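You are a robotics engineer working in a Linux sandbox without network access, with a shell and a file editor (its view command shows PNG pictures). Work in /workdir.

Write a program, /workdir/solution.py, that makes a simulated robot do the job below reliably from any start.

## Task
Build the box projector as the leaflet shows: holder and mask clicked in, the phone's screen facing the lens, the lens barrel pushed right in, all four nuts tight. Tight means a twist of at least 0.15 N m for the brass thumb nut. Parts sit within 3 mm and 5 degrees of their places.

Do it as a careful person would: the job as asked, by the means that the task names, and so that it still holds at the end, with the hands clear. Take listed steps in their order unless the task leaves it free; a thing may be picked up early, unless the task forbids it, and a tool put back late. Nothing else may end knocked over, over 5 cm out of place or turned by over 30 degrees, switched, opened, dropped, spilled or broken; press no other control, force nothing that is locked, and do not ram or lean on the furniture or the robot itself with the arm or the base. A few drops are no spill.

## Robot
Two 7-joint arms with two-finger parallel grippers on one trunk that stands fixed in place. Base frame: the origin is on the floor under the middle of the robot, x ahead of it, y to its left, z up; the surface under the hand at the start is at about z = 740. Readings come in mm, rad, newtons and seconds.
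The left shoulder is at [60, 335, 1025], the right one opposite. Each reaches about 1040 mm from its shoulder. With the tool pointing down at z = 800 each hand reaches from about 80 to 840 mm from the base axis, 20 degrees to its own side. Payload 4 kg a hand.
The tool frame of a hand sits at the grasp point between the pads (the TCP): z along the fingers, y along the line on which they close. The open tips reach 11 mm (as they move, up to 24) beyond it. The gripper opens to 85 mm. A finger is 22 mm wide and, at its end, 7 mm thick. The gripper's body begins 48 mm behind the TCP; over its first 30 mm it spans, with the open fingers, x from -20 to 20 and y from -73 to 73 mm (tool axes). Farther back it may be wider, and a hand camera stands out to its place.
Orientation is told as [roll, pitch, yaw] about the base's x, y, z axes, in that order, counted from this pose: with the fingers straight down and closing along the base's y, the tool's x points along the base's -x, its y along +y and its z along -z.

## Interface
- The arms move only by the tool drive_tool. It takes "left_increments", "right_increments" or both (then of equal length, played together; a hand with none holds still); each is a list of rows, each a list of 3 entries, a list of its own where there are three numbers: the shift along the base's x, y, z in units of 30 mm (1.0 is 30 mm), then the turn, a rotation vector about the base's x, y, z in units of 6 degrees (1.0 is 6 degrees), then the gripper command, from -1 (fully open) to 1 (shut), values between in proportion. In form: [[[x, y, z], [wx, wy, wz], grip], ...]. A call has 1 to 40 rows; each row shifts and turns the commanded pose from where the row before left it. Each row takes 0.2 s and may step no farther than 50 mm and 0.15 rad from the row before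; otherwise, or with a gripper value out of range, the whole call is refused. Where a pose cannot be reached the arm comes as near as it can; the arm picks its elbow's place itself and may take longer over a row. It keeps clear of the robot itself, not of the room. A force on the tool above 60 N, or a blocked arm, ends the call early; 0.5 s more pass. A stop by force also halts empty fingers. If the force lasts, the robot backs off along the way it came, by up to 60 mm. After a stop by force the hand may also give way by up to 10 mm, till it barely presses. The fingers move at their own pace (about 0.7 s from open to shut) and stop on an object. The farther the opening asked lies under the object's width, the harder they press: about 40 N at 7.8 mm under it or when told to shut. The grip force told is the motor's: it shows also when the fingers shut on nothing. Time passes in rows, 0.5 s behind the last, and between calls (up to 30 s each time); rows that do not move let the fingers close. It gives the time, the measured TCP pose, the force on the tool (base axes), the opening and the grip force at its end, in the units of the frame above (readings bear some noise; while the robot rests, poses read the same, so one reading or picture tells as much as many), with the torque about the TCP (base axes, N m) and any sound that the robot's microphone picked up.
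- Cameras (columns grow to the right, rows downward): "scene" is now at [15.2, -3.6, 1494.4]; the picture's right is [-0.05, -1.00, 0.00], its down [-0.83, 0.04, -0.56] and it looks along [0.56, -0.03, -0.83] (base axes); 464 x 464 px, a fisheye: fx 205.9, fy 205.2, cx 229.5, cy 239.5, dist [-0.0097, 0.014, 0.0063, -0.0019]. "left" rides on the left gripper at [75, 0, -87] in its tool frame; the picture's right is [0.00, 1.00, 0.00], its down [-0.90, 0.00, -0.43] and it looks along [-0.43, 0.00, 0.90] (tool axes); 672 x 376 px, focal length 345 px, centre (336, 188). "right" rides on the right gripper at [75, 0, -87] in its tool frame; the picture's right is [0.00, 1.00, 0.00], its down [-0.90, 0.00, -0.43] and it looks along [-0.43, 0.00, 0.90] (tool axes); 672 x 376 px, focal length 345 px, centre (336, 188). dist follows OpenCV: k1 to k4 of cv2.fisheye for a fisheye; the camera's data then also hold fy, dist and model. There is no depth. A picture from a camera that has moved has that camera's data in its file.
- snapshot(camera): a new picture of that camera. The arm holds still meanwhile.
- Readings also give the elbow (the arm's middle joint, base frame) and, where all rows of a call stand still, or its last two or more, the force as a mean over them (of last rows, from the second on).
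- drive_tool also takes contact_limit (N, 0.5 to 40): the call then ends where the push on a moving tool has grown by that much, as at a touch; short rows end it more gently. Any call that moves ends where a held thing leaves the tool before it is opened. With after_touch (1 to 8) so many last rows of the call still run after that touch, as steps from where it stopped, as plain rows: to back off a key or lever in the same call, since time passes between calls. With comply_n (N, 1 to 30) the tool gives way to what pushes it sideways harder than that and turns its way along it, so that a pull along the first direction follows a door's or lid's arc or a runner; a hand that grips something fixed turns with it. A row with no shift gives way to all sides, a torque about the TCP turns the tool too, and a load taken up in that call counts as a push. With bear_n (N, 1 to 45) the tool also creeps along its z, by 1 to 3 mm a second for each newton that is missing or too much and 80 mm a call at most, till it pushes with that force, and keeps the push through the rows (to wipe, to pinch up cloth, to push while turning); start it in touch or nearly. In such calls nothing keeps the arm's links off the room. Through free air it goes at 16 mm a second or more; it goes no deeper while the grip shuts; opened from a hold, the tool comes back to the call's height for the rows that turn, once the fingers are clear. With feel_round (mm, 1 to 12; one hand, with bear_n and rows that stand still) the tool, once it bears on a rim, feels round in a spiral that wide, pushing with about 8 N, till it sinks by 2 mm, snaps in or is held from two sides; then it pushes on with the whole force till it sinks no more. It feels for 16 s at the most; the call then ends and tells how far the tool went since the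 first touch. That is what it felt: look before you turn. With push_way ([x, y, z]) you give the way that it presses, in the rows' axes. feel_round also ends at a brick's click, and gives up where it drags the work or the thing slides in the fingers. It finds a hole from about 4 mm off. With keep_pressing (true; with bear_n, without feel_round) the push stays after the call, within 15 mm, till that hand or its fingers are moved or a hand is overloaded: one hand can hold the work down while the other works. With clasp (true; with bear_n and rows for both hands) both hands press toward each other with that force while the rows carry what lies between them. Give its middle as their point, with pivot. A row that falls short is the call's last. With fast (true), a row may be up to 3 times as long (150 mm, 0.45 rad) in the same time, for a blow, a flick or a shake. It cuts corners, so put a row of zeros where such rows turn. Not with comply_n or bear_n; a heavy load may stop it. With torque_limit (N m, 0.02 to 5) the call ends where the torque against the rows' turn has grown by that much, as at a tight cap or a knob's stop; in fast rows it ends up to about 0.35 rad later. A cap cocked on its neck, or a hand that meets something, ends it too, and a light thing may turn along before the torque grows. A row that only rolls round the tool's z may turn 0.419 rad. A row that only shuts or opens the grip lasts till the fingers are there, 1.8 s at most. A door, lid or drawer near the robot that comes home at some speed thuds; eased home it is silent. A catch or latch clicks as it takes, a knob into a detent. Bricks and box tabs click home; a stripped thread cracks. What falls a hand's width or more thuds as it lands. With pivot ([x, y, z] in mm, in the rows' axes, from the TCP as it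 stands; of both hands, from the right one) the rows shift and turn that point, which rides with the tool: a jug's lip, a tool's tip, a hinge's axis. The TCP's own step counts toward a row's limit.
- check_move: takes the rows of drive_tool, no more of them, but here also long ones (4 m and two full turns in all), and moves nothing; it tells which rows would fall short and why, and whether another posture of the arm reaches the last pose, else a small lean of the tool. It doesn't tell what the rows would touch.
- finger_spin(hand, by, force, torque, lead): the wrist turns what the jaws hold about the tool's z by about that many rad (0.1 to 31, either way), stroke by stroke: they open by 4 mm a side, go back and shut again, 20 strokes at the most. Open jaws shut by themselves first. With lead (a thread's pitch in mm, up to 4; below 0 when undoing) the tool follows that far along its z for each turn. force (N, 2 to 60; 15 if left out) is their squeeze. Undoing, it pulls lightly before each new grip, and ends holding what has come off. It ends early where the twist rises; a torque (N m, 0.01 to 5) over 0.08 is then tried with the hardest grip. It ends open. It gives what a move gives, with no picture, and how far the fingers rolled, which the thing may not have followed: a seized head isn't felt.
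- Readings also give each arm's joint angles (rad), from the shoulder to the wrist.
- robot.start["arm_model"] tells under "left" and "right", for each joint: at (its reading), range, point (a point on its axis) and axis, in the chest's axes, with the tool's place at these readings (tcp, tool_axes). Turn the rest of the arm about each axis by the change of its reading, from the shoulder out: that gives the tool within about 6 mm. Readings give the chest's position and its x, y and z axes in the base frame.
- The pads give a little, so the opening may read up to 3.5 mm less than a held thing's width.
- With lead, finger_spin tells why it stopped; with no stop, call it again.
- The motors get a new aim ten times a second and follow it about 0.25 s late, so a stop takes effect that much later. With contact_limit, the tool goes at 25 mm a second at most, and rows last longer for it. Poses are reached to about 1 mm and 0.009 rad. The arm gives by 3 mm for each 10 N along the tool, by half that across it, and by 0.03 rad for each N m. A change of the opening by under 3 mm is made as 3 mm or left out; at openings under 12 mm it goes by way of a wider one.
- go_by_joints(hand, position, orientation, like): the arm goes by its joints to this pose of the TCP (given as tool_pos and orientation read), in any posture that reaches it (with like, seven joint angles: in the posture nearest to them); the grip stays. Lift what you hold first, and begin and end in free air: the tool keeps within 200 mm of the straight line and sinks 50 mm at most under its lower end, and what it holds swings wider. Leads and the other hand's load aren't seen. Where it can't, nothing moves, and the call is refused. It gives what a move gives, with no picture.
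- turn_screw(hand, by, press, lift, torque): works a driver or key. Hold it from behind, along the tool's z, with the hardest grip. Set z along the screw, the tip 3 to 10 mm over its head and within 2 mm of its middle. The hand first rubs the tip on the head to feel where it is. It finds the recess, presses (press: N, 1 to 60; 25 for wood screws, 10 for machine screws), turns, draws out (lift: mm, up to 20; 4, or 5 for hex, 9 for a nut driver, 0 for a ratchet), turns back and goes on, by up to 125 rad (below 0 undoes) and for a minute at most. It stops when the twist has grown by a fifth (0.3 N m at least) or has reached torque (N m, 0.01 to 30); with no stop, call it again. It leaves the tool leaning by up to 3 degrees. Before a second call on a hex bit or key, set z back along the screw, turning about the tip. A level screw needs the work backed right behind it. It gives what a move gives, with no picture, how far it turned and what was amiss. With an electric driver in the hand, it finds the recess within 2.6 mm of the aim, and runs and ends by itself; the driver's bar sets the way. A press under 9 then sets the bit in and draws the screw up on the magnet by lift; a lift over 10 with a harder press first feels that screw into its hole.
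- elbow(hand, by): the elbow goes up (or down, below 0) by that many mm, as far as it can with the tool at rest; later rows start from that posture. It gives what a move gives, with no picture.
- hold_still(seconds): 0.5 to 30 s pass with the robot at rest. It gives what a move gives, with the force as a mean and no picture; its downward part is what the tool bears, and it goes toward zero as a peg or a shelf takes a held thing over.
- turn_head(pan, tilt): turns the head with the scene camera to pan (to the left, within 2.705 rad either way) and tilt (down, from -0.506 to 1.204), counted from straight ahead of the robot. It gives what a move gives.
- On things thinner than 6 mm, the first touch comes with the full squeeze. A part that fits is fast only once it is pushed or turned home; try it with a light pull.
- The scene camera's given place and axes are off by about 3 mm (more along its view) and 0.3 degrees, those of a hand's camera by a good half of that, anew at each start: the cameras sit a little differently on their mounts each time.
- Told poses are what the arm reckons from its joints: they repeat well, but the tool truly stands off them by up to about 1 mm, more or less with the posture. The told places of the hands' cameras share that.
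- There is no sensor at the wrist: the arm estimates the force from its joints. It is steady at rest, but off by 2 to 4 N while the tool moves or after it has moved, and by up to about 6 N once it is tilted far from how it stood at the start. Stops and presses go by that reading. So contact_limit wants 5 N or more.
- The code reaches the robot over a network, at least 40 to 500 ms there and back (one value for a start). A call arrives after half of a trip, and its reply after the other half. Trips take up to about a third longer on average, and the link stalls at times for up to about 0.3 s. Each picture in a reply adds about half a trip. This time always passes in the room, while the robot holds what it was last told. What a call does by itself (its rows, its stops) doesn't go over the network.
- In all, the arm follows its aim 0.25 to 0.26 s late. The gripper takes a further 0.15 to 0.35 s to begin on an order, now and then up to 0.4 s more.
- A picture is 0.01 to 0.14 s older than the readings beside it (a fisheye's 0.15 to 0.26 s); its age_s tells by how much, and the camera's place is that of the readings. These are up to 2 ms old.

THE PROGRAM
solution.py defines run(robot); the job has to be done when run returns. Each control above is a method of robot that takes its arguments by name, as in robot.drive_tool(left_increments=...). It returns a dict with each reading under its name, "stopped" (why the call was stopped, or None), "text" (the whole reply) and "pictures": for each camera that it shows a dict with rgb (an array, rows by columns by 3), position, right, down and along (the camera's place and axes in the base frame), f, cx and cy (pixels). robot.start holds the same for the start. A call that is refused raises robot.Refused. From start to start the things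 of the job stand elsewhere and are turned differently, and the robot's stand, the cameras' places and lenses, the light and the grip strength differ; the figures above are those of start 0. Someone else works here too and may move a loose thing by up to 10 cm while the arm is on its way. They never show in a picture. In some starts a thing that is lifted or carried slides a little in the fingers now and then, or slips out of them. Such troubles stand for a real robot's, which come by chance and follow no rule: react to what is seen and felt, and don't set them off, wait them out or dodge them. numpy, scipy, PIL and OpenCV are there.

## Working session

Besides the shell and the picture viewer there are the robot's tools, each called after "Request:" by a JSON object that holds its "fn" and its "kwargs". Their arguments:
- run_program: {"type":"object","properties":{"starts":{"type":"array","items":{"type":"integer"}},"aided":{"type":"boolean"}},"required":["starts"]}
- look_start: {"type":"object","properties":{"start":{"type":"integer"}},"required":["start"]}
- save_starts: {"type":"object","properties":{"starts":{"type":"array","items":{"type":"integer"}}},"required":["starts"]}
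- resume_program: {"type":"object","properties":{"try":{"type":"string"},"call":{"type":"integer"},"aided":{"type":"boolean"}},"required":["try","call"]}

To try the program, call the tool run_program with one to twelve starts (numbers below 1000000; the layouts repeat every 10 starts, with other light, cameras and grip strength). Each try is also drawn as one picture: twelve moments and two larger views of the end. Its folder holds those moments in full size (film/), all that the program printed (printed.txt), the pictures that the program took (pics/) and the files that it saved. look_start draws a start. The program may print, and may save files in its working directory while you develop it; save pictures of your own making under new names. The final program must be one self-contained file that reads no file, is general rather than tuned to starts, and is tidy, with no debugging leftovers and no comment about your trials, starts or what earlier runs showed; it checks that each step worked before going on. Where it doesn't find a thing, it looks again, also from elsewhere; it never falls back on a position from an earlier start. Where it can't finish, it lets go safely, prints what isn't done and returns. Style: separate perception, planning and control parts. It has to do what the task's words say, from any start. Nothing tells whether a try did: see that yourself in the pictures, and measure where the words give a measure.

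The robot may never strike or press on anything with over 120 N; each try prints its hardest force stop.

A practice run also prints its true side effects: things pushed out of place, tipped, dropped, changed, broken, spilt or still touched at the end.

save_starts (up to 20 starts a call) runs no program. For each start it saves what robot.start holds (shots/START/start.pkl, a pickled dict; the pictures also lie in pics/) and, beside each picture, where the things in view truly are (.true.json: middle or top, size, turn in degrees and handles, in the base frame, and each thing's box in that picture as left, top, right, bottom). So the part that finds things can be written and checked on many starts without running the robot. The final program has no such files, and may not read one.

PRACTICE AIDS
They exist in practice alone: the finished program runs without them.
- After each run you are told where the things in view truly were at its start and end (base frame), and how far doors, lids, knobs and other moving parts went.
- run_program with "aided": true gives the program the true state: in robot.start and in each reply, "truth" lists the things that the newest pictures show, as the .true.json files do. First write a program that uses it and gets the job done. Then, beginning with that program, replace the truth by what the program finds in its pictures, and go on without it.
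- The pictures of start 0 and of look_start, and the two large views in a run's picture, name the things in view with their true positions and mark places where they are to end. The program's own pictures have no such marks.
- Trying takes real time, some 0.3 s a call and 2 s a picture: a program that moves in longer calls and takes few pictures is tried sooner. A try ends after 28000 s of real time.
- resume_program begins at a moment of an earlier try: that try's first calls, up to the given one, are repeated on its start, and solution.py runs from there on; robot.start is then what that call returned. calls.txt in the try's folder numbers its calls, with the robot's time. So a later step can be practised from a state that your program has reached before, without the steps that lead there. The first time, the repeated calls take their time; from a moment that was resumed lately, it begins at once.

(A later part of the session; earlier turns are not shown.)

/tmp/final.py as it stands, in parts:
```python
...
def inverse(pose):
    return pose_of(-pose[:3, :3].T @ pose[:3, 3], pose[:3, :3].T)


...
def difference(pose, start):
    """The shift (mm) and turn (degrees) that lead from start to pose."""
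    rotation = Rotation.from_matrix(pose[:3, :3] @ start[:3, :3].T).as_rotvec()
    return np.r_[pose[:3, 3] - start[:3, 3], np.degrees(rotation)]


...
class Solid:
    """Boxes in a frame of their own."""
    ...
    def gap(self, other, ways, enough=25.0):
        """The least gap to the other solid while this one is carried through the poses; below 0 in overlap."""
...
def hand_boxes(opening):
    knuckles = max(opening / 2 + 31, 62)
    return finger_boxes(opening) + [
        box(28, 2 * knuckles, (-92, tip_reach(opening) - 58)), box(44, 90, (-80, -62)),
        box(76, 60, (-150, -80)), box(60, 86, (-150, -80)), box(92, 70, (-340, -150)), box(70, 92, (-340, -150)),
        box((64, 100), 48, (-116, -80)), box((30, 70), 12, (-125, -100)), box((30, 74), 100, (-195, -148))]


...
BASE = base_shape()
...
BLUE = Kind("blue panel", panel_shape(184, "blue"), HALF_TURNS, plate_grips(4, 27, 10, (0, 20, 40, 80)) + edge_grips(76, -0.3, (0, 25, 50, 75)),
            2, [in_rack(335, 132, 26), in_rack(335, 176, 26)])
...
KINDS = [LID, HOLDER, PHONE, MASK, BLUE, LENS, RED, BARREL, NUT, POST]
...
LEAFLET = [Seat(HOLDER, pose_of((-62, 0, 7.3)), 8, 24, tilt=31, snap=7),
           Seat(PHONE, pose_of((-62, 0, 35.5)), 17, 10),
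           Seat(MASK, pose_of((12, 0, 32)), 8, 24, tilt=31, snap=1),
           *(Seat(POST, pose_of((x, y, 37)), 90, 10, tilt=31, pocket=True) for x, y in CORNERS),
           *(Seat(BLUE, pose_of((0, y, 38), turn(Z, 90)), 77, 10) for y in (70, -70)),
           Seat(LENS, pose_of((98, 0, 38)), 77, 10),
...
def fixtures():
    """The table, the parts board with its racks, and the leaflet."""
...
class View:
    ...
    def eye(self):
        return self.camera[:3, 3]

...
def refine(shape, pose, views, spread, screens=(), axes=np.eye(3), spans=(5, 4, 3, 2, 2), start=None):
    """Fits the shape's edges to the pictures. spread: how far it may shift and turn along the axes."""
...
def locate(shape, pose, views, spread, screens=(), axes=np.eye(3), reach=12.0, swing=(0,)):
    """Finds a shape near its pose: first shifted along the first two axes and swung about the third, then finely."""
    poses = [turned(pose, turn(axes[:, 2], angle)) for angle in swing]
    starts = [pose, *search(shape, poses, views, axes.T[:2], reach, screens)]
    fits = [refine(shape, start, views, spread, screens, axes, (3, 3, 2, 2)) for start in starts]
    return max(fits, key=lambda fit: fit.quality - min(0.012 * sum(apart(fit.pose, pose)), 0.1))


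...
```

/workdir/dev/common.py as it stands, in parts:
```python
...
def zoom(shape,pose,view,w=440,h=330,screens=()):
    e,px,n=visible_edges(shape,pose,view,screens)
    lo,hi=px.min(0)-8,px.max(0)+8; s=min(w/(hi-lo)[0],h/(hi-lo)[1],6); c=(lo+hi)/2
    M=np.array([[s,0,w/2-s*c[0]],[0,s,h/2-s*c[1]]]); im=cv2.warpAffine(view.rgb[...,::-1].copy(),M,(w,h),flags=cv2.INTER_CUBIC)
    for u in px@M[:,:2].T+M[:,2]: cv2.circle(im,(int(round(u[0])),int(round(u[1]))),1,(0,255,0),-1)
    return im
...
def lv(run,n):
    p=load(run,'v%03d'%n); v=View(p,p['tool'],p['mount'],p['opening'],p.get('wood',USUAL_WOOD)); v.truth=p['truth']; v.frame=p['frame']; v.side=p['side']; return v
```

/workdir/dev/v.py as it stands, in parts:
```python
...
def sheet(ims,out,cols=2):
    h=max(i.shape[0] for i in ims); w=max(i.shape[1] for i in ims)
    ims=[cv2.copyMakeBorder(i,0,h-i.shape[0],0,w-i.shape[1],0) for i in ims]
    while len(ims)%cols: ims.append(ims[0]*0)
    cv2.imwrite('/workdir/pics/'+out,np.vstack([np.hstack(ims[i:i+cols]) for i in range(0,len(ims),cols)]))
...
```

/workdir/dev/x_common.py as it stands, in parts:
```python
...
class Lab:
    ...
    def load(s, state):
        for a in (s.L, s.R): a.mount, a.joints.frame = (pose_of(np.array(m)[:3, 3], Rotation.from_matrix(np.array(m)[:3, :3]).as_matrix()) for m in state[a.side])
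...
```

Request:
{"fn": "run_program", "kwargs": {"starts": [220,221,222,223,224,225,226,227,228,229,234,238], "aided": false}}

```text
start 220: the program ran to its end; ended at 2094 s after 808 calls; force stops 0; side effects: none; picture: runs/026_start220/film.png
truly, at the start (base frame, mm): white phone middle [715.0, -50.0, 778.0], turned 180.0 degrees; grooved corner post middle [394.0, 454.0, 750.0], turned -84.0 degrees; grooved corner post middle [410.0, 411.0, 780.0], turned 63.0 degrees; grooved corner post middle [539.0, 504.0, 789.0], turned 108.0 degrees; grooved corner post middle [342.0, 140.0, 780.0], turned 80.0 degrees; long blue panel middle [736.0, -280.0, 787.0], turned -90.0 degrees; long blue panel middle [692.0, -280.0, 787.0], turned -90.0 degrees; plain red panel middle [646.0, -310.0, 787.0], turned -90.0 degrees; red lens panel middle [575.0, -310.0, 787.0], turned -90.0 degrees; lens barrel middle [511.0, -170.0, 782.0], turned -90.0 degrees; projector lid middle [662.0, 377.0, 761.0], turned -90.0 degrees; teal phone holder middle [710.0, 130.0, 765.0], turned 0.0 degrees; black light mask middle [492.0, -310.0, 790.0], turned 0.0 degrees; brass thumb nut middle [480.0, 266.0, 756.0], turned -54.0 degrees; brass thumb nut middle [526.0, 323.0, 756.0], turned 13.0 degrees; brass thumb nut middle [645.0, 204.0, 756.0], turned -167.0 degrees
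truly, at the end (base frame, mm): grooved corner post middle [489.0, 154.0, 798.0], turned 90.0 degrees; grooved corner post middle [489.0, -42.0, 798.0], turned 1.0 degrees; long blue panel middle [489.0, 56.0, 799.0], turned -90.0 degrees; projector lid middle [559.0, 56.0, 850.0], turned -90.0 degrees; brass thumb nut middle [489.0, 154.0, 849.0], turned 30.0 degrees; brass thumb nut middle [629.0, 154.0, 849.0], turned 100.0 degrees
The projector is built.

start 221: the program ran to its end; ended at 2266 s after 812 calls; force stops 0; side effects: none; picture: runs/026_start221/film.png
truly, at the start (base frame, mm): white phone middle [765.0, 50.0, 778.0], turned 180.0 degrees; grooved corner post middle [550.0, 567.0, 789.0], turned -90.0 degrees; grooved corner post middle [461.0, 605.0, 780.0], turned -41.0 degrees; grooved corner post middle [496.0, 485.0, 780.0], turned 18.0 degrees; grooved corner post middle [624.0, 398.0, 789.0], turned -28.0 degrees; long blue panel middle [786.0, -180.0, 787.0], turned -90.0 degrees; long blue panel middle [742.0, -180.0, 787.0], turned -90.0 degrees; plain red panel middle [696.0, -210.0, 787.0], turned -90.0 degrees; red lens panel middle [625.0, -210.0, 787.0], turned -90.0 degrees; lens barrel middle [561.0, -70.0, 782.0], turned -90.0 degrees; projector lid middle [676.0, 544.0, 761.0], turned -88.0 degrees; teal phone holder middle [766.0, 186.0, 765.0], turned -23.0 degrees; black light mask middle [542.0, -210.0, 790.0], turned 0.0 degrees; brass thumb nut middle [495.0, 333.0, 747.0], turned -166.0 degrees; brass thumb nut middle [594.0, 347.0, 756.0], turned -100.0 degrees; brass thumb nut middle [644.0, 333.0, 756.0], turned -141.0 degrees
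truly, at the end (base frame, mm): grooved corner post middle [539.0, 254.0, 798.0], turned 180.0 degrees; grooved corner post middle [539.0, 58.0, 798.0], turned -90.0 degrees; long blue panel middle [539.0, 156.0, 799.0], turned -90.0 degrees; projector lid middle [609.0, 155.0, 850.0], turned 90.0 degrees; brass thumb nut middle [540.0, 253.0, 849.0], turned -171.0 degrees
The projector is built.

start 222: the program ran to its end; ended at 2224 s after 837 calls; force stops 0; side effects: none; picture: runs/026_start222/film.png
truly, at the start (base frame, mm): white phone middle [715.0, -150.0, 778.0], turned 179.0 degrees; grooved corner post middle [418.0, 366.0, 780.0], turned 141.0 degrees; grooved corner post middle [444.0, 320.0, 780.0], turned -57.0 degrees; grooved corner post middle [423.0, 251.0, 780.0], turned 14.0 degrees; grooved corner post middle [406.0, 137.0, 750.0], turned -101.0 degrees; long blue panel middle [736.0, -380.0, 787.0], turned -90.0 degrees; long blue panel middle [692.0, -380.0, 787.0], turned -90.0 degrees; plain red panel middle [646.0, -410.0, 787.0], turned -90.0 degrees; red lens panel middle [575.0, -410.0, 787.0], turned -90.0 degrees; lens barrel middle [511.0, -270.0, 782.0], turned -90.0 degrees; projector lid middle [662.0, 277.0, 761.0], turned -90.0 degrees; teal phone holder middle [710.0, 30.0, 765.0], turned 0.0 degrees; black light mask middle [492.0, -410.0, 790.0], turned 0.0 degrees; brass thumb nut middle [358.0, 115.0, 747.0], turned -133.0 degrees; brass thumb nut middle [546.0, 123.0, 756.0], turned -90.0 degrees; brass thumb nut middle [602.0, 123.0, 756.0], turned -90.0 degrees
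truly, at the end (base frame, mm): grooved corner post middle [490.0, -143.0, 798.0], turned 90.0 degrees; long blue panel middle [490.0, -45.0, 799.0], turned -90.0 degrees; projector lid middle [559.0, -45.0, 850.0], turned -90.0 degrees; brass thumb nut middle [630.0, 53.0, 849.0], turned -179.0 degrees; brass thumb nut middle [490.0, 53.0, 849.0], turned 119.0 degrees
Trying again: the lid is no longer in its place.
The projector is built.

start 223: the program ran to its end; ended at 1586 s after 590 calls; force stops 0; side effects: none; picture: runs/026_start223/film.png
truly, at the start (base frame, mm): white phone middle [765.0, 0.0, 778.0], turned 180.0 degrees; grooved corner post middle [550.0, 517.0, 789.0], turned -90.0 degrees; grooved corner post middle [491.0, 502.0, 780.0], turned 16.0 degrees; grooved corner post middle [481.0, 423.0, 780.0], turned -157.0 degrees; grooved corner post middle [388.0, 171.0, 780.0], turned -162.0 degrees; long blue panel middle [786.0, -230.0, 787.0], turned -90.0 degrees; long blue panel middle [742.0, -230.0, 787.0], turned -90.0 degrees; plain red panel middle [696.0, -260.0, 787.0], turned -90.0 degrees; red lens panel middle [625.0, -260.0, 787.0], turned -90.0 degrees; lens barrel middle [561.0, -120.0, 782.0], turned -90.0 degrees; projector lid middle [714.0, 505.0, 761.0], turned 52.0 degrees; teal phone holder middle [760.0, 180.0, 765.0], turned 0.0 degrees; black light mask middle [542.0, -260.0, 790.0], turned 0.0 degrees; brass thumb nut middle [427.0, 301.0, 747.0], turned 139.0 degrees; brass thumb nut middle [591.0, 283.0, 756.0], turned -147.0 degrees; brass thumb nut middle [652.0, 273.0, 756.0], turned -90.0 degrees
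truly, at the end (base frame, mm): white phone middle [609.0, 169.0, 797.0], turned -94.0 degrees; grooved corner post middle [678.0, 8.0, 798.0], turned -90.0 degrees; grooved corner post middle [678.0, 204.0, 798.0], turned -90.0 degrees; grooved corner post middle [538.0, 205.0, 798.0], turned 178.0 degrees; grooved corner post middle [538.0, 8.0, 798.0], turned 180.0 degrees; long blue panel middle [366.0, 106.0, 742.0], turned -91.0 degrees; long blue panel middle [677.0, 106.0, 799.0], turned -90.0 degrees; plain red panel middle [694.0, -259.0, 787.0], turned -90.0 degrees; red lens panel middle [623.0, -259.0, 787.0], turned -90.0 degrees; lens barrel middle [559.0, -119.0, 782.0], turned -90.0 degrees; projector lid middle [713.0, 506.0, 761.0], turned 52.0 degrees; teal phone holder middle [608.0, 168.0, 768.0], turned 90.0 degrees; black light mask middle [608.0, 94.0, 793.0], turned -90.0 degrees; brass thumb nut middle [427.0, 301.0, 747.0], turned 139.0 degrees; brass thumb nut middle [590.0, 284.0, 756.0], turned -147.0 degrees; brass thumb nut middle [651.0, 274.0, 756.0], turned -90.0 degrees
Trying again: the blue panel is no longer in its place.
Stopped: the blue panel could not be fitted. Not done: blue panel, blue panel, lens panel, plain red panel, lens barrel, lid, nut, nut, nut, nut.

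start 224: the program ran to its end; ended at 2504 s after 851 calls; force stops 0; side effects: none; picture: runs/026_start224/film.png
truly, at the start (base frame, mm): white phone middle [715.0, -50.0, 778.0], turned 179.0 degrees; grooved corner post middle [414.0, 498.0, 780.0], turned -14.0 degrees; grooved corner post middle [402.0, 378.0, 750.0], turned 103.0 degrees; grooved corner post middle [441.0, 398.0, 780.0], turned -78.0 degrees; grooved corner post middle [329.0, 266.0, 780.0], turned 111.0 degrees; long blue panel middle [736.0, -280.0, 787.0], turned -90.0 degrees; long blue panel middle [692.0, -280.0, 787.0], turned -90.0 degrees; plain red panel middle [646.0, -310.0, 787.0], turned -90.0 degrees; red lens panel middle [575.0, -310.0, 787.0], turned -90.0 degrees; lens barrel middle [511.0, -170.0, 782.0], turned -90.0 degrees; projector lid middle [662.0, 377.0, 761.0], turned -90.0 degrees; teal phone holder middle [741.0, 91.0, 764.0], turned 1.0 degrees; black light mask middle [492.0, -310.0, 790.0], turned 0.0 degrees; brass thumb nut middle [452.0, 261.0, 751.0], turned 116.0 degrees; brass thumb nut middle [525.0, 268.0, 756.0], turned -23.0 degrees; brass thumb nut middle [602.0, 223.0, 756.0], turned -90.0 degrees
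truly, at the end (base frame, mm): grooved corner post middle [488.0, 154.0, 798.0], turned -180.0 degrees; grooved corner post middle [489.0, -42.0, 798.0], turned 90.0 degrees; long blue panel middle [488.0, 56.0, 799.0], turned -90.0 degrees; projector lid middle [559.0, 56.0, 850.0], turned -90.0 degrees; brass thumb nut middle [488.0, 154.0, 849.0], turned -81.0 degrees; brass thumb nut middle [628.0, 154.0, 849.0], turned 32.0 degrees
Trying again: the post is no longer in its place.
Trying again: the nut is not in the fingers.
The projector is built.

start 225: the program ran to its end; ended at 2147 s after 794 calls; force stops 0; side effects: none; picture: runs/026_start225/film.png
truly, at the start (base frame, mm): white phone middle [765.0, 50.0, 778.0], turned 180.0 degrees; grooved corner post middle [463.0, 477.0, 780.0], turned 153.0 degrees; grooved corner post middle [550.0, 511.0, 789.0], turned -90.0 degrees; grooved corner post middle [473.0, 574.0, 780.0], turned -176.0 degrees; grooved corner post middle [602.0, 422.0, 789.0], turned 154.0 degrees; long blue panel middle [786.0, -180.0, 787.0], turned -90.0 degrees; long blue panel middle [742.0, -180.0, 787.0], turned -90.0 degrees; plain red panel middle [696.0, -210.0, 787.0], turned -90.0 degrees; red lens panel middle [625.0, -210.0, 787.0], turned -90.0 degrees; lens barrel middle [561.0, -70.0, 782.0], turned -90.0 degrees; projector lid middle [712.0, 477.0, 761.0], turned -90.0 degrees; teal phone holder middle [781.0, 303.0, 765.0], turned -3.0 degrees; black light mask middle [542.0, -210.0, 790.0], turned 0.0 degrees; brass thumb nut middle [501.0, 374.0, 751.0], turned 158.0 degrees; brass thumb nut middle [575.0, 335.0, 756.0], turned 126.0 degrees; brass thumb nut middle [652.0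, 323.0, 756.0], turned -90.0 degrees
truly, at the end (base frame, mm): grooved corner post middle [540.0, 254.0, 798.0], turned 90.0 degrees; grooved corner post middle [539.0, 58.0, 798.0], turned 90.0 degrees; long blue panel middle [540.0, 156.0, 799.0], turned -90.0 degrees; projector lid middle [609.0, 155.0, 850.0], turned -90.0 degrees; brass thumb nut middle [540.0, 254.0, 849.0], turned 72.0 degrees
The projector is built.

start 226: the program ran to its end; ended at 2157 s after 801 calls; force stops 0; side effects: none; picture: runs/026_start226/film.png
truly, at the start (base frame, mm): white phone middle [765.0, -100.0, 778.0], turned 179.0 degrees; grooved corner post middle [450.0, 401.0, 750.0], turned 102.0 degrees; grooved corner post middle [601.0, 296.0, 789.0], turned -32.0 degrees; grooved corner post middle [462.0, 289.0, 780.0], turned 83.0 degrees; grooved corner post middle [405.0, 165.0, 780.0], turned 144.0 degrees; long blue panel middle [786.0, -330.0, 787.0], turned -90.0 degrees; long blue panel middle [742.0, -330.0, 787.0], turned -90.0 degrees; plain red panel middle [696.0, -360.0, 787.0], turned -90.0 degrees; red lens panel middle [625.0, -360.0, 787.0], turned -90.0 degrees; lens barrel middle [561.0, -220.0, 782.0], turned -90.0 degrees; projector lid middle [712.0, 327.0, 761.0], turned -90.0 degrees; teal phone holder middle [760.0, 80.0, 765.0], turned 0.0 degrees; black light mask middle [542.0, -360.0, 790.0], turned 0.0 degrees; brass thumb nut middle [464.0, 132.0, 747.0], turned -155.0 degrees; brass thumb nut middle [584.0, 212.0, 756.0], turned -54.0 degrees; brass thumb nut middle [652.0, 173.0, 756.0], turned -90.0 degrees
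truly, at the end (base frame, mm): grooved corner post middle [539.0, 104.0, 798.0], turned 0.0 degrees; grooved corner post middle [539.0, -92.0, 798.0], turned 1.0 degrees; long blue panel middle [539.0, 6.0, 799.0], turned 90.0 degrees; projector lid middle [610.0, 5.0, 850.0], turned -90.0 degrees; brass thumb nut middle [539.0, 104.0, 849.0], turned -12.0 degrees
The projector is built.

start 227: the program ran to its end; ended at 2446 s after 930 calls; force stops 0; side effects: none; picture: runs/026_start227/film.png
truly, at the start (base frame, mm): white phone middle [765.0, -50.0, 778.0], turned 180.0 degrees; grooved corner post middle [599.0, 494.0, 789.0], turned 28.0 degrees; grooved corner post middle [493.0, 413.0, 780.0], turned 140.0 degrees; grooved corner post middle [452.0, 388.0, 750.0], turned 69.0 degrees; grooved corner post middle [577.0, 235.0, 789.0], turned -111.0 degrees; long blue panel middle [786.0, -280.0, 787.0], turned -90.0 degrees; long blue panel middle [742.0, -280.0, 787.0], turned -90.0 degrees; plain red panel middle [696.0, -310.0, 787.0], turned -90.0 degrees; red lens panel middle [625.0, -310.0, 787.0], turned -90.0 degrees; lens barrel middle [561.0, -170.0, 782.0], turned -90.0 degrees; projector lid middle [712.0, 377.0, 761.0], turned -90.0 degrees; teal phone holder middle [760.0, 130.0, 765.0], turned 0.0 degrees; black light mask middle [542.0, -310.0, 790.0], turned 0.0 degrees; brass thumb nut middle [450.0, 265.0, 747.0], turned -102.0 degrees; brass thumb nut middle [591.0, 305.0, 756.0], turned 147.0 degrees; brass thumb nut middle [633.0, 201.0, 756.0], turned 140.0 degrees
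truly, at the end (base frame, mm): grooved corner post middle [538.0, -42.0, 798.0], turned -90.0 degrees; grooved corner post middle [539.0, 154.0, 798.0], turned -90.0 degrees; long blue panel middle [538.0, 56.0, 799.0], turned -90.0 degrees; projector lid middle [609.0, 56.0, 850.0], turned -90.0 degrees; brass thumb nut middle [679.0, 154.0, 849.0], turned -24.0 degrees; brass thumb nut middle [539.0, 154.0, 849.0], turned -22.0 degrees
Trying again: the post met something on its way down.
Trying again: the post is no longer in its place.
Trying again: the post lies otherwise than it seemed.
Trying again: the arm was stopped on its way: stopped (right hand): the held thing left the tool; the commanded pose is now the measured one.
The projector is built.

start 228: the program ran to its end; ended at 2119 s after 819 calls; force stops 0; side effects: none; picture: runs/026_start228/film.png
truly, at the start (base frame, mm): white phone middle [765.0, 50.0, 778.0], turned 180.0 degrees; grooved corner post middle [461.0, 459.0, 780.0], turned 14.0 degrees; grooved corner post middle [591.0, 525.0, 789.0], turned 54.0 degrees; grooved corner post middle [591.0, 573.0, 789.0], turned -173.0 degrees; grooved corner post middle [454.0, 415.0, 750.0], turned 94.0 degrees; long blue panel middle [786.0, -180.0, 787.0], turned -90.0 degrees; long blue panel middle [742.0, -180.0, 787.0], turned -90.0 degrees; plain red panel middle [696.0, -210.0, 787.0], turned -90.0 degrees; red lens panel middle [625.0, -210.0, 787.0], turned -90.0 degrees; lens barrel middle [561.0, -70.0, 782.0], turned -90.0 degrees; projector lid middle [712.0, 477.0, 761.0], turned -90.0 degrees; teal phone holder middle [804.0, 264.0, 762.0], turned -169.0 degrees; black light mask middle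 [542.0, -210.0, 790.0], turned 0.0 degrees; brass thumb nut middle [393.0, 288.0, 747.0], turned 151.0 degrees; brass thumb nut middle [590.0, 355.0, 756.0], turned 81.0 degrees; brass thumb nut middle [647.0, 310.0, 756.0], turned -45.0 degrees
truly, at the end (base frame, mm): grooved corner post middle [539.0, 57.0, 798.0], turned 91.0 degrees; grooved corner post middle [539.0, 253.0, 798.0], turned 0.0 degrees; long blue panel middle [539.0, 155.0, 799.0], turned -90.0 degrees; projector lid middle [609.0, 155.0, 850.0], turned -90.0 degrees; brass thumb nut middle [539.0, 253.0, 849.0], turned 134.0 degrees; brass thumb nut middle [679.0, 253.0, 849.0], turned -138.0 degrees
The projector is built.

start 229: the program ran to its end; ended at 2081 s after 805 calls; force stops 0; side effects: none; picture: runs/026_start229/film.png
truly, at the start (base frame, mm): white phone middle [715.0, -100.0, 778.0], turned 180.0 degrees; grooved corner post middle [418.0, 288.0, 780.0], turned -50.0 degrees; grooved corner post middle [429.0, 398.0, 780.0], turned 88.0 degrees; grooved corner post middle [420.0, 346.0, 780.0], turned -34.0 degrees; grooved corner post middle [391.0, 149.0, 780.0], turned 68.0 degrees; long blue panel middle [736.0, -330.0, 787.0], turned -90.0 degrees; long blue panel middle [692.0, -330.0, 787.0], turned -90.0 degrees; plain red panel middle [646.0, -360.0, 787.0], turned -90.0 degrees; red lens panel middle [575.0, -360.0, 787.0], turned -90.0 degrees; lens barrel middle [511.0, -220.0, 782.0], turned -90.0 degrees; projector lid middle [653.0, 417.0, 761.0], turned -90.0 degrees; teal phone holder middle [710.0, 80.0, 765.0], turned 0.0 degrees; black light mask middle [492.0, -360.0, 790.0], turned 0.0 degrees; brass thumb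 nut middle [371.0, 238.0, 747.0], turned -101.0 degrees; brass thumb nut middle [546.0, 173.0, 756.0], turned -90.0 degrees; brass thumb nut middle [602.0, 173.0, 756.0], turned -90.0 degrees
truly, at the end (base frame, mm): grooved corner post middle [489.0, -92.0, 798.0], turned 91.0 degrees; grooved corner post middle [490.0, 104.0, 798.0], turned -90.0 degrees; long blue panel middle [489.0, 6.0, 799.0], turned -90.0 degrees; projector lid middle [560.0, 5.0, 850.0], turned -90.0 degrees; brass thumb nut middle [630.0, 103.0, 849.0], turned 175.0 degrees; brass thumb nut middle [490.0, 103.0, 849.0], turned 99.0 degrees
Trying again: the lid is not in the fingers.
The projector is built.

start 234: the program ran to its end; ended at 2232 s after 840 calls; force stops 0; side effects: none; picture: runs/026_start234/film.png
truly, at the start (base frame, mm): white phone middle [715.0, -50.0, 778.0], turned 179.0 degrees; grooved corner post middle [414.0, 498.0, 780.0], turned -14.0 degrees; grooved corner post middle [402.0, 378.0, 750.0], turned 103.0 degrees; grooved corner post middle [441.0, 398.0, 780.0], turned -78.0 degrees; grooved corner post middle [329.0, 266.0, 780.0], turned 111.0 degrees; long blue panel middle [736.0, -280.0, 787.0], turned -90.0 degrees; long blue panel middle [692.0, -280.0, 787.0], turned -90.0 degrees; plain red panel middle [646.0, -310.0, 787.0], turned -90.0 degrees; red lens panel middle [575.0, -310.0, 787.0], turned -90.0 degrees; lens barrel middle [511.0, -170.0, 782.0], turned -90.0 degrees; projector lid middle [662.0, 377.0, 761.0], turned -90.0 degrees; teal phone holder middle [741.0, 91.0, 764.0], turned 1.0 degrees; black light mask middle [492.0, -310.0, 790.0], turned 0.0 degrees; brass thumb nut middle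 [452.0, 261.0, 751.0], turned 116.0 degrees; brass thumb nut middle [525.0, 268.0, 756.0], turned -23.0 degrees; brass thumb nut middle [602.0, 223.0, 756.0], turned -90.0 degrees
truly, at the end (base frame, mm): grooved corner post middle [489.0, 154.0, 798.0], turned -90.0 degrees; grooved corner post middle [488.0, -42.0, 798.0], turned 90.0 degrees; long blue panel middle [489.0, 57.0, 799.0], turned -90.0 degrees; projector lid middle [559.0, 55.0, 850.0], turned -90.0 degrees; brass thumb nut middle [489.0, 154.0, 849.0], turned -20.0 degrees; brass thumb nut middle [629.0, 154.0, 849.0], turned 143.0 degrees
The projector is built.

start 238: the program ran to its end; ended at 2144 s after 839 calls; force stops 0; side effects: none; picture: runs/026_start238/film.png
truly, at the start (base frame, mm): white phone middle [765.0, 50.0, 778.0], turned 180.0 degrees; grooved corner post middle [461.0, 459.0, 780.0], turned 14.0 degrees; grooved corner post middle [591.0, 525.0, 789.0], turned 54.0 degrees; grooved corner post middle [591.0, 573.0, 789.0], turned -173.0 degrees; grooved corner post middle [454.0, 415.0, 750.0], turned 94.0 degrees; long blue panel middle [786.0, -180.0, 787.0], turned -90.0 degrees; long blue panel middle [742.0, -180.0, 787.0], turned -90.0 degrees; plain red panel middle [696.0, -210.0, 787.0], turned -90.0 degrees; red lens panel middle [625.0, -210.0, 787.0], turned -90.0 degrees; lens barrel middle [561.0, -70.0, 782.0], turned -90.0 degrees; projector lid middle [712.0, 477.0, 761.0], turned -90.0 degrees; teal phone holder middle [804.0, 264.0, 762.0], turned -169.0 degrees; black light mask middle [542.0, -210.0, 790.0], turned 0.0 degrees; brass thumb nut middle [590.0, 355.0, 756.0], turned 81.0 degrees; brass thumb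 nut middle [647.0, 310.0, 756.0], turned -45.0 degrees; brass thumb nut middle [716.0, 334.0, 756.0], turned -139.0 degrees
truly, at the end (base frame, mm): grooved corner post middle [539.0, 58.0, 798.0], turned 90.0 degrees; grooved corner post middle [540.0, 254.0, 798.0], turned 0.0 degrees; long blue panel middle [539.0, 156.0, 799.0], turned -90.0 degrees; projector lid middle [609.0, 156.0, 850.0], turned -90.0 degrees; brass thumb nut middle [679.0, 253.0, 849.0], turned -123.0 degrees; brass thumb nut middle [539.0, 254.0, 849.0], turned -93.0 degrees
The projector is built.
```

```bash
cd /workdir/dev; ./lg 026 223 | grep -v '] \. ' | sed -n '/CARRY blue/,$p' | grep -v 'anchor\|climbed\|fits\|rack ' | cut -c1-200 | head -70
```

```text
[336 757 1002 85] CARRY blue panel right [334.85 132.17 26.01] -> [0. 70. 38.] cost 6.5 4 
[343 774 1013 85] approach blue panel [0. 0.86 0.02 -0.23 -0. 0.27] q 0.55 145 
[346 778 1017 85] approach blue panel [0.01 0.69 0.03 -0.51 0. 0.25] q 0.50 258 
[351 788 1027 86] watch [44.95 -132.75 190.61] -75.00000000000004
[356 797 1037 86] sight blue panel slid [0.91 0.9 -1.81 1.37 0.01 0.17] off [0.97 0.81 112.12 1.52 0.26 0.18] q 0.90 327 
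[360 802 1043 86] sight blue panel slid [-0.09 0.73 -0.11 1.31 0.03 0.06] off [-0.38 0.29 82.15 -0.07 0.02 -0.28] q 0.86 330 
[362 806 1047 86] slide to 72 at [-0.8 0.4 75.61 -0.06 0.59 0.18] F [-0.4, -1.8, 6.6]
[362 806 1047 86] RETRY
[366 809 1053 87] sight blue panel slid [-0.17 0.74 -0.04 1.36 -0.03 0.04] off [-0.93 0.42 84.01 -0.11 0.38 0.19] q 0.89 331 
[368 813 1057 87] slide to 72 at [0.16 0.83 71.51 -0.06 0.38 0.17] F [-0.5, -0.8, 0.3]
[371 815 1065 87] sight blue panel slid [0.15 0.69 0.22 1.32 -0.13 -0.03] off [0.1 0.34 72.15 -0.1 0.24 0.06] q 0.86 325 
[372 820 1075 87] slide to 7 at [0.18 0.24 5.86 0.05 0.18 -0.03] F [-0.2, 1.5, 1.5]
[373 823 1082 87] slide to -9.0 at [0.1 0.55 -0.6 0.2 0.01 -0.] F [-0.6, -0.5, 10.6]
[376 825 1089 87] sight blue panel slid [0. -0.33 -0.13 -0.28 -0.28 0.01] off [-0.28 -0.18 -0.62 -1.39 -0.26 0.03] q 0.71 126 
[381 832 1098 88] HOME blue panel [-4.47 -4.63 -0.38 -5.77 -0.27 0.] q 0.87 231 
[381 832 1238 216] CARRY blue panel right [334.94 176.24 26.01] -> [0. -237.02 17.] cost 9.1 4 
[387 875 1259 216] approach blue panel [0.1 -0.07 0.07 -0.55 -0.01 0.03] q 0.69 152 
[390 879 1262 216] approach blue panel [0.14 -0.32 0.1 -0.5 -0.02 0.1] q 0.69 262 
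[399 904 1333 260] CARRY blue panel left [-0.98 -237.07 17.] -> [0. -237.02 17.] cost 0.4 4 
[407 950 1353 260] approach blue panel [4.54 1.46 0.55 -0.29 -0.02 -0.08] q 0.71 148 
[410 955 1357 261] approach blue panel [4.99 1.43 0.99 -0.62 -0.04 -0.07] q 0.70 302 
[419 976 1445 312] CARRY blue panel left [0.56 -236.79 17.] -> [0. -237.02 17.] cost 0.4 4 
[425 1014 1460 312] approach blue panel [-0.61 -0.69 0.56 -0.6 0.03 -0.37] q 0.71 153 
[428 1019 1463 312] approach blue panel [-0.03 -0.78 1.12 -0.53 0.03 -0.39] q 0.70 332 
[437 1040 1543 367] CARRY blue panel left [0.13 -235.93 17.] -> [0. -237.02 17.] cost 0.4 4 
[443 1078 1557 368] approach blue panel [-0.91 -1.41 0.58 -0.79 0.05 -0.01] q 0.71 153 
[446 1083 1560 368] approach blue panel [-0.44 -1.41 1.02 -0.99 0.07 0.01] q 0.70 353 
[455 1105 1618 414] CARRY blue panel left [0.29 -237.92 17.] -> [0. -237.02 17.] cost 0.4 4 
[461 1143 1633 414] approach blue panel [-0.46 0.44 0.55 -0.49 0.02 -0.31] q 0.71 153 
[464 1148 1635 414] approach blue panel [-0.04 0.37 0.99 -0.79 -0.02 -0.33] q 0.70 288 
[473 1169 1695 461] CARRY blue panel left [-0.67 -236.66 17.] -> [0. -237.02 17.] cost 0.4 4 
[479 1207 1709 461] approach blue panel [0.03 -1.07 0.54 -0.71 0.01 -0.1] q 0.71 153 
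[482 1211 1712 462] approach blue panel [0.32 -0.99 0.8 -0.94 0.02 -0.08] q 0.68 286 
[491 1234 1764 500] CARRY blue panel left [0.17 -237.33 17.] -> [0. -237.02 17.] cost 0.4 4 
[497 1272 1780 500] approach blue panel [-0.5 -1.04 0.57 -0.68 0.03 0.07] q 0.71 153 
[500 1276 1783 500] approach blue panel [0.06 -1.28 1.13 -1.06 0.02 0.03] q 0.70 404 
[509 1298 1835 537] CARRY blue panel left [0.33 -237.24 17.] -> [0. -237.02 17.] cost 0.4 4 
[515 1336 1851 538] approach blue panel [-0. -0.48 0.55 -0.62 0.04 0.18] q 0.71 153 
[518 1341 1854 538] approach blue panel [0.52 -0.64 1.06 -0.9 0.03 0.14] q 0.70 402 
[527 1362 1902 572] CARRY blue panel left [0.65 -237.58 17.] -> [0. -237.02 17.] cost 0.4 4 
[533 1400 1918 572] approach blue panel [12.93 -12.05 -0.02 -2.48 -0.01 -0.48] q 0.24 142 
[533 1400 1918 572] TROUBLE the blue panel is no longer in its place
[553 1446 1946 577] detected blue panel [-0.79 -288.68 -18.33] [1. -0. -0.] q 1.00 781
[553 1446 1972 603] CARRY blue panel right [-0.79 -288.68 -18.33] -> [0. -243.43 -19.] cost 18.9 76 
[558 1488 1992 603] approach blue panel [-0.39 -0.46 0.34 0.03 -0.05 0.01] q 1.00 145 
[561 1493 1995 603] approach blue panel [-0.26 -0.49 0.27 0.01 -0.05 0.02] q 1.00 286 
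[570 1514 2038 632] CARRY blue panel right [0.25 -243.67 -19.] -> [0. -243.43 -19.] cost 19.5 76 
[576 1553 2055 633] approach blue panel [-0.36 0.07 0.89 -0.09 -0.01 -0.02] q 1.00 143 
[579 1557 2058 633] approach blue panel [-0.12 0.26 0.63 0.05 0.04 -0.02] q 1.00 285 
[590 1586 2077 633] END real 2076.8465094566345
```

```bash
cd /workdir/dev; for s in 220 221 222 223 224 225 226 227 228 229 234 238; do echo "$s carries $(grep -c CARRY ../runs/026_start$s/log.txt) retry $(grep -c RETRY ../runs/026_start$s/log.txt) homes $(grep -c HOME ../runs/026_start$s/log.txt) refused $(grep -c REFUSED ../runs/026_start$s/log.txt)"; done; cat t_st.py
```

```text
220 carries 19 retry 0 homes 17 refused 0
221 carries 17 retry 2 homes 17 refused 0
222 carries 19 retry 1 homes 17 refused 0
223 carries 19 retry 2 homes 8 refused 0
224 carries 20 retry 0 homes 17 refused 0
225 carries 18 retry 1 homes 17 refused 0
226 carries 18 retry 0 homes 17 refused 0
227 carries 22 retry 3 homes 17 refused 0
228 carries 19 retry 0 homes 17 refused 1
229 carries 18 retry 0 homes 17 refused 0
234 carries 19 retry 3 homes 17 refused 0
238 carries 19 retry 2 homes 17 refused 1
import glob,re,collections,numpy as np
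d=collections.defaultdict(list);h=collections.defaultdict(list)
for f in sorted(glob.glob('/workdir/runs/0[12][0-9]_start*/log.txt')):
    if int(f.split('/')[3][:3])<16: continue
    last=None
    for l in open(f):
        m=re.search(r'sight (.*) slid .* off \[(.*?)\]',l)
        if m: last=(m[1],np.array(m[2].split(),float))
        m=re.search(r'HOME (.*?) \[(.*?)\] q (\S+)',l)
        if m and last:
            v=np.array(m[2].split(),float)
            if m[1]=='nut' and 'TRUE' in l: continue
            d[m[1]].append(round(last[1][0 if 'barrel' in m[1] else 2],1)); h[m[1]].append((round(np.linalg.norm(v[:3]),1),round(np.linalg.norm(v[3:]),1),float(m[3]),f.split('/')[3]))
for k in d:
    print(k,len(d[k]),'sight',[float(x) for x in sorted(d[k])[-8:]])
    print('    shift',[(float(a),float(b),c,e) for a,b,c,e in sorted(h[k])[-3:]],'angle',[float(x[1]) for x in sorted(h[k],key=lambda x:x[1])[-4:]],'q',[x[2] for x in sorted(h[k],key=lambda x:x[2])[:3]])
```

```bash
cd /workdir/dev; grep -B8 'HOME blue' ../runs/026_start223/log.txt | cut -c1-170; cat t_v.py; OMP_NUM_THREADS=1 python t_st.py
```

```text
[376 825 1089 87]   anchor left [-0.07  0.07  0.26  0.03 -0.02  0.01] q 1.00 115
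[376 825 1089 87] sight blue panel slid [ 0.   -0.33 -0.13 -0.28 -0.28  0.01] off [-0.28 -0.18 -0.62 -1.39 -0.26  0.03] q 0.71 126 
[377 828 1094 87]   . drive r  [679.3, 121.0, 840.0] F [-0.3, -0.2, 0.4] T [0.14, 0.06, -0.05] o 20.1 q [ 0.23  1.3  -0.93  0.63  0.46  1.13  0.96] 
[378 830 1095 87]   . drive r  [679.5, 85.7, 899.9] F [-0.5, 1.2, 1.2] T [-0.1, 0.04, -0.2] o 20.1 q [ 0.17  1.2  -0.95  0.67  0.43  1.21  0.96] 
[380 832 1097 87]   . look r v110
[381 832 1098 88]   . look l v111
[381 832 1098 88]   anchor right [-0.09  0.36 -0.17  0.01  0.01 -0.11] q 1.00 113
[381 832 1098 88]   anchor left [-0.1   0.05  0.08  0.03 -0.01 -0.01] q 1.00 115
[381 832 1098 88] HOME blue panel [-4.47 -4.63 -0.38 -5.77 -0.27  0.  ] q 0.87 231 
import sys; from common import *
run=sys.argv[1]; ns=[int(a) for a in sys.argv[2:]]
sheet([bgr(load(run,'v%03d'%n)) for n in ns],'v.png',2)
for n in ns[:1]:
    for t in load(run,'v%03d'%n)['truth'] or []: print(t['name'],t['centre'],t['yaw'],t['tilt'])
holder 59 sight [13.8, 13.9, 14.0, 14.1, 14.2, 14.2, 14.2, 14.3]
    shift [(0.5, 0.4, 0.81, '016_start110'), (0.5, 0.4, 0.94, '020_start218'), (0.6, 0.5, 0.92, '016_start118')] angle [0.4, 0.4, 0.4, 0.5] q [0.81, 0.81, 0.82]
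phone 58 sight [0.7, 0.7, 0.7, 0.7, 0.8, 0.8, 0.8, 1.5]
    shift [(1.1, 1.5, 0.74, '021_start146'), (1.1, 1.6, 0.78, '019_start137'), (1.3, 0.8, 0.81, '021_start149')] angle [1.6, 1.7, 1.7, 1.9] q [0.68, 0.71, 0.72]
mask 58 sight [15.0, 15.0, 15.0, 15.2, 15.2, 15.4, 15.6, 15.6]
    shift [(0.9, 0.3, 0.7, '021_start144'), (1.1, 0.7, 0.77, '019_start137'), (1.7, 0.3, 0.6, '019_start136')] angle [0.5, 0.5, 0.6, 0.7] q [0.6, 0.69, 0.7]
post 226 sight [0.4, 0.4, 0.5, 0.5, 0.5, 0.7, 2.0, 2.2]
    shift [(1.1, 1.0, 0.79, '018_start120'), (1.2, 0.5, 0.87, '018_start120'), (2.6, 1.6, 0.78, '021_start148')] angle [1.1, 1.2, 1.3, 1.6] q [0.68, 0.68, 0.7]
blue panel 113 sight [0.4, 0.5, 0.5, 0.5, 0.5, 0.6, 0.7, 2.5]
    shift [(1.1, 0.2, 0.76, '021_start144'), (1.1, 0.5, 0.64, '016_start113'), (6.4, 5.8, 0.87, '026_start223')] angle [0.5, 0.6, 0.6, 5.8] q [0.64, 0.69, 0.7]
lens panel 56 sight [0.5, 0.5, 0.6, 0.6, 0.6, 0.8, 0.9, 1.1]
    shift [(0.9, 0.4, 0.78, '020_start209'), (1.0, 0.3, 0.85, '021_start144'), (1.5, 1.6, 0.86, '025_start155')] angle [0.4, 0.4, 0.5, 1.6] q [0.7, 0.74, 0.76]
plain red panel 59 sight [0.2, 0.2, 0.4, 0.4, 0.4, 0.6, 0.6, 0.6]
    shift [(2.8, 1.7, 0.86, '025_start155'), (4.1, 1.5, 0.72, '025_start155'), (4.2, 6.7, 0.92, '021_start142')] angle [1.5, 1.7, 2.0, 6.7] q [0.72, 0.73, 0.74]
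lens barrel 54 sight [-0.8, -0.8, -0.8, -0.8, -0.8, -0.7, -0.7, -0.5]
    shift [(1.2, 0.2, 0.81, '026_start222'), (1.3, 0.2, 0.8, '026_start226'), (1.3, 0.3, 0.84, '019_start137')] angle [0.5, 0.5, 0.5, 0.7] q [0.74, 0.75, 0.76]
lid 54 sight [0.3, 0.3, 0.3, 0.4, 0.4, 0.6, 1.1, 2.3]
    shift [(1.1, 0.4, 0.73, '026_start234'), (1.1, 0.6, 0.68, '021_start148'), (1.8, 1.5, 0.63, '019_start136')] angle [0.6, 0.6, 0.7, 1.5] q [0.63, 0.63, 0.65]
nut 107 sight [5.5, 5.6, 5.6, 5.7, 5.7, 5.8, 5.8, 6.0]
    shift [(1.1, 0.3, 0.84, '018_start120'), (1.1, 0.4, 0.86, '020_start209'), (1.4, 0.6, 0.92, '026_start234')] angle [0.4, 0.4, 0.6, 0.6] q [0.75, 0.75, 0.75]
```

```bash
cd /workdir/dev; cat > t_h.py <<'EOF'
from common import *
K={k.name:k for k in KINDS}
run='026_start223'
d=pickle.load(open(f'/workdir/runs/{run}/c%03d.pkl'%int(os.environ.get('C',9)),'rb'))
print(d['seat'])
views=[lv(run,110),lv(run,111)]
parts=[(K[n],p,s) for n,p,s in d['parts']]
screens=[Solid(BASE.boxes,np.eye(4)),*fixtures()]+[Solid(k.shape.boxes,p) for k,p,s in parts if s]
for v in views:
    f=refine(BASE, np.eye(4), [v], (1.5, 1.5, 0.7, 0.05, 0.05, 0.2), screens[1:], spans=(5, 3, 2, 2)); v.tool=inverse(f.pose)@v.tool
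views[1].blocked.append(Solid(hand_boxes(20),views[0].tool))
pose=LEAFLET[7].pose
fits=[refine(BLUE.shape, pose, views, np.full(6, 0.4), screens, spans=(3, 2, 2)),locate(BLUE.shape, pose, views, np.full(6, 2.0), screens, reach=6)]
for f in fits: print(difference(f.pose,pose),f.quality,f.count,[round(Solid(BLUE.shape.boxes,f.pose).gap(s,np.eye(4)[None]),1) for s in screens])
sheet([zoom(BLUE.shape,f.pose,v,700,400,screens) for f in fits for v in views],'v.png',2)
EOF
OMP_NUM_THREADS=1 python t_h.py; ./lg 021 142 | grep -v '] \. ' | grep -B3 -A12 'HOME plain red panel .*q 0.92' | grep -v anchor | cut -c1-200
```

```text
7
[ 0.   -0.71 -0.09  0.12 -0.18  0.02] 0.7334924936294556 220 [np.float64(-0.4), np.float64(20.6), np.float64(11.6), np.float64(3.6), 25.0, np.float64(5.2), np.float64(7.2), np.float64(19.3), np.float64(-4.1), 25.0, np.float64(-4.1), 25.0]
[-4.5  -4.63 -0.35 -5.77 -0.27  0.  ] 0.8649140000343323 233 [np.float64(-1.7), np.float64(20.2), np.float64(11.2), np.float64(3.2), 25.0, np.float64(-1.1), np.float64(-0.4), np.float64(11.5), np.float64(0.3), 25.0, np.float64(-8.7), 25.0]
[602 1212 3111 499] sight plain red panel slid [0.11 0. -0.37 0.82 -0.24 -0.03] off [0.24 -0.72 -0.3 0.75 0.01 0.29] q 0.72 89 TRUE-fit [-0.2 0.7 0.3] yaw 0.0 tilt 0
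[607 1217 3119 500] HOME plain red panel [4.13 0.03 -0.62 0.83 -6.6 0.31] q 0.92 156 TRUE-fit [0. -1. 0.] yaw 0.0 tilt 0
[607 1217 3119 500] CARRY plain red panel left [-93.87 0.03 37.38] -> [-98. 0. 38.] cost 1.2 4 
[613 1230 3127 500] approach plain red panel [0. -0.08 0.1 0.01 0.01 0.01] q 0.68 78 TRUE-fit [-4.1 -1. 0.5] yaw 0.0 tilt 0
[616 1235 3132 501] approach plain red panel [0.16 -0.13 0.17 -0.03 0.01 0.02] q 0.67 156 TRUE-fit [-4.3 -0.9 0.5] yaw 0.0 tilt 0
[618 1239 3137 501] watch [118.75 -44.95 190.61] -15.000000000000009
[620 1247 3155 501] slide to -9.0 at [4.06 -0.57 -0.61 0.46 -1.95 0.21] F [0.4, -2.0, -1.0]
[624 1251 3165 502] sight plain red panel slid [0.08 0. 0.47 -0.83 -0.22 -0.02] off [-0.6 -0.5 -0.16 -0.32 -0.32 -0.09] q 0.76 92 TRUE-fit [0.6 -0.5 0.2] yaw 0.0 tilt 0
[629 1256 3172 502] HOME plain red panel [-0.28 -0. -0.49 -0.07 -0.52 0.01] q 0.78 156 TRUE-fit [0. -1. 0.] yaw 0.0 tilt 0
[629 1256 3173 503] CARRY lens barrel right [224.77 -48.97 20.82] -> [95. 0. 38.] cost 5.2 57 
```

View /workdir/pics/v.png

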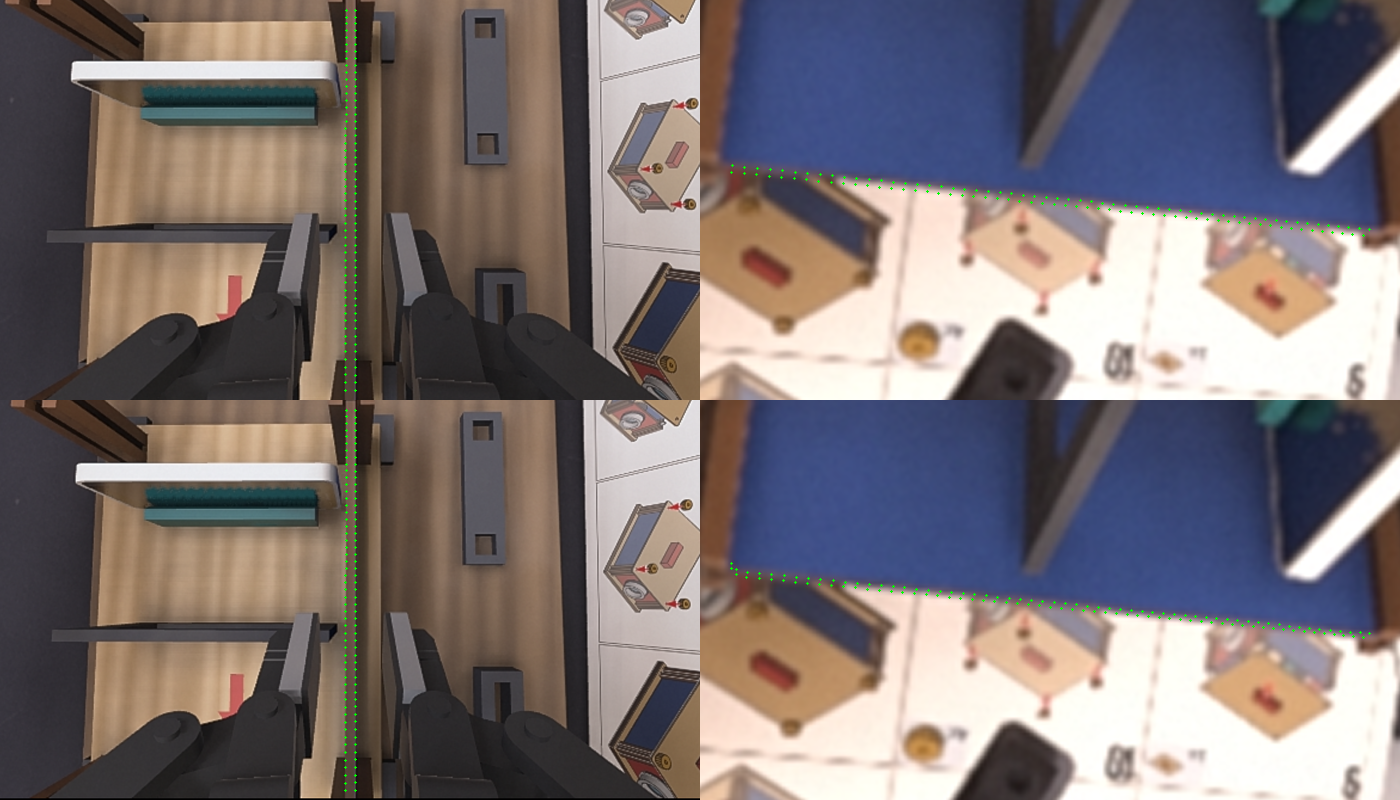

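```bash
cd /workdir/dev; ./lg 026 227 | grep -v '] \. ' | grep -v 'anchor\|climbed\|rack ' | grep -B4 -A7 'TROUBLE' | cut -c1-190 | head -70
```

```text
[300 645 979 98] HOME post [-0.52 0.33 -0.29 0.03 0.27 0.18] q 0.92 296 
[300 645 980 98] CARRY post left [-333.01 -157.41 -10.83] -> [0. -159.14 19.] cost 26.0 20 
[308 665 992 98] approach post [1.55 -0.3 2.29 -0.65 0.52 0.44] q 0.70 170 
[311 669 996 99] approach post [1.01 -1.9 2.46 0.26 0.27 0.41] q 0.85 338 
[319 691 1015 99] TROUBLE the post met something on its way down
[331 724 1046 100] CARRY post left [-333.93 -155.98 -8.64] -> [-98. -70. 37.] cost 24.0 20 
[336 742 1059 100] approach post [-0.03 0.67 0.49 -0.38 0.45 0.21] q 0.35 170 
[336 742 1059 100] TROUBLE the post is no longer in its place
[355 786 1091 103] fits [([-333.0, -155.0, -11.0], np.float64(0.68)), ([-333.0, -155.0, -11.0], np.float64(0.68)), ([-333.0, -155.0, -11.0], np.float64(0.68)), ([-332.0, -155.0, 5.0], np.flo
[355 786 1096 107] detected post [-333.29 -154.87 -10.81] [-0. 1. 0.] q 0.68 758
[355 786 1098 107] CARRY post left [-333.29 -154.87 -10.81] -> [0. -159.14 19.] cost 31.8 20 
[360 808 1111 107] approach post [0.37 -0.57 2.26 -0.4 0.56 -0.18] q 0.72 170 
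[363 813 1114 107] approach post [-0.03 -2.05 2.17 0.15 0.42 -0.23] q 0.83 338 
[373 838 1135 108] CARRY post left [-0.55 -159.06 19.] -> [-98. -70. 37.] cost 0.6 20 
[380 848 1142 108] approach post [-8.85 0.25 0.27 0.11 0.16 -0.34] q 0.85 161 
[380 848 1142 108] TROUBLE the post lies otherwise than it seemed
[382 852 1144 108] CARRY post left [-9.41 -158.81 19.27] -> [-98. -70. 37.] cost 0.6 20 
[387 857 1147 108] approach post [-0.07 -0.18 0.26 -0.06 0.08 0.35] q 0.79 161 
[390 861 1150 108] approach post [-0.18 -0.23 0.56 -0.08 0.22 0.36] q 0.79 321 
[395 871 1158 108] watch [-4.05 -202.75 190.61] -75.00000000000004
[400 879 1167 109] sight post slid [-0.15 -0.07 -0.11 0.17 -0.07 0.18] off [0.3 0.3 116.89 0.04 -0.1 0.28] q 0.83 221 
[404 883 1173 109] sight post slid [0.01 -0.11 -0.04 0.17 -0.02 0.17] off [-0.05 -0.27 94.97 0.09 -0.06 -0.28] q 0.82 218 
[406 887 1176 109] slide to 85 at [0.06 -0.59 84.97 0.03 -0.12 0.24] F [-0.5, 2.3, 1.1]
--
[676 1341 1648 146] HOME lid [0.27 -0.5 0.16 0.07 0.03 -0.4] q 0.67 455 
[676 1341 1650 148] CARRY nut right [-210.33 -159.39 -13.99] -> [98. 70. 88.] cost 10.8 24.5 
[683 1359 1658 149] approach nut [1.67 -0.48 0.73 0.35 -0.46 0.25] q 0.82 81 
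[686 1364 1661 149] approach nut [1.75 -0.39 0.09 0.74 -0.78 0.8] q 0.84 162 
[691 1372 1667 149] TROUBLE the arm was stopped on its way: stopped (right hand): the held thing left the tool; the commanded pose is now the measured one
[711 1414 1693 153] fits [([-149.0, -163.0, -14.0], np.float64(0.69)), ([-149.0, -163.0, -14.0], np.float64(0.69)), ([-149.0, -163.0, -14.0], np.float64(0.69)), ([-149.0, -163.0, -13.0], np.
[711 1414 1696 156] detected nut [-148.93 -163.22 -14.13] [-0. -0. 1.] q 0.69 414
[711 1414 1699 159] CARRY nut right [-148.93 -163.22 -13.99] -> [98. 70. 88.] cost 5.6 24.5 
[718 1443 1712 159] approach nut [-0.16 0.47 0.51 -0.29 -0.5 -0.25] q 0.80 81 
[721 1448 1714 159] approach nut [-0.09 0.52 0.23 -0.44 -0.88 -0.23] q 0.76 162 
[726 1460 1722 159] watch [-37.83 -115.4 190.61] -119.99999999999999
[731 1469 1730 160] sight nut slid [0.49 0.12 -0.38 -0.19 -0.81 0.] off [0.14 0.16 32.78 -0.37 -1.16 -0.02] q 0.72 95 
```

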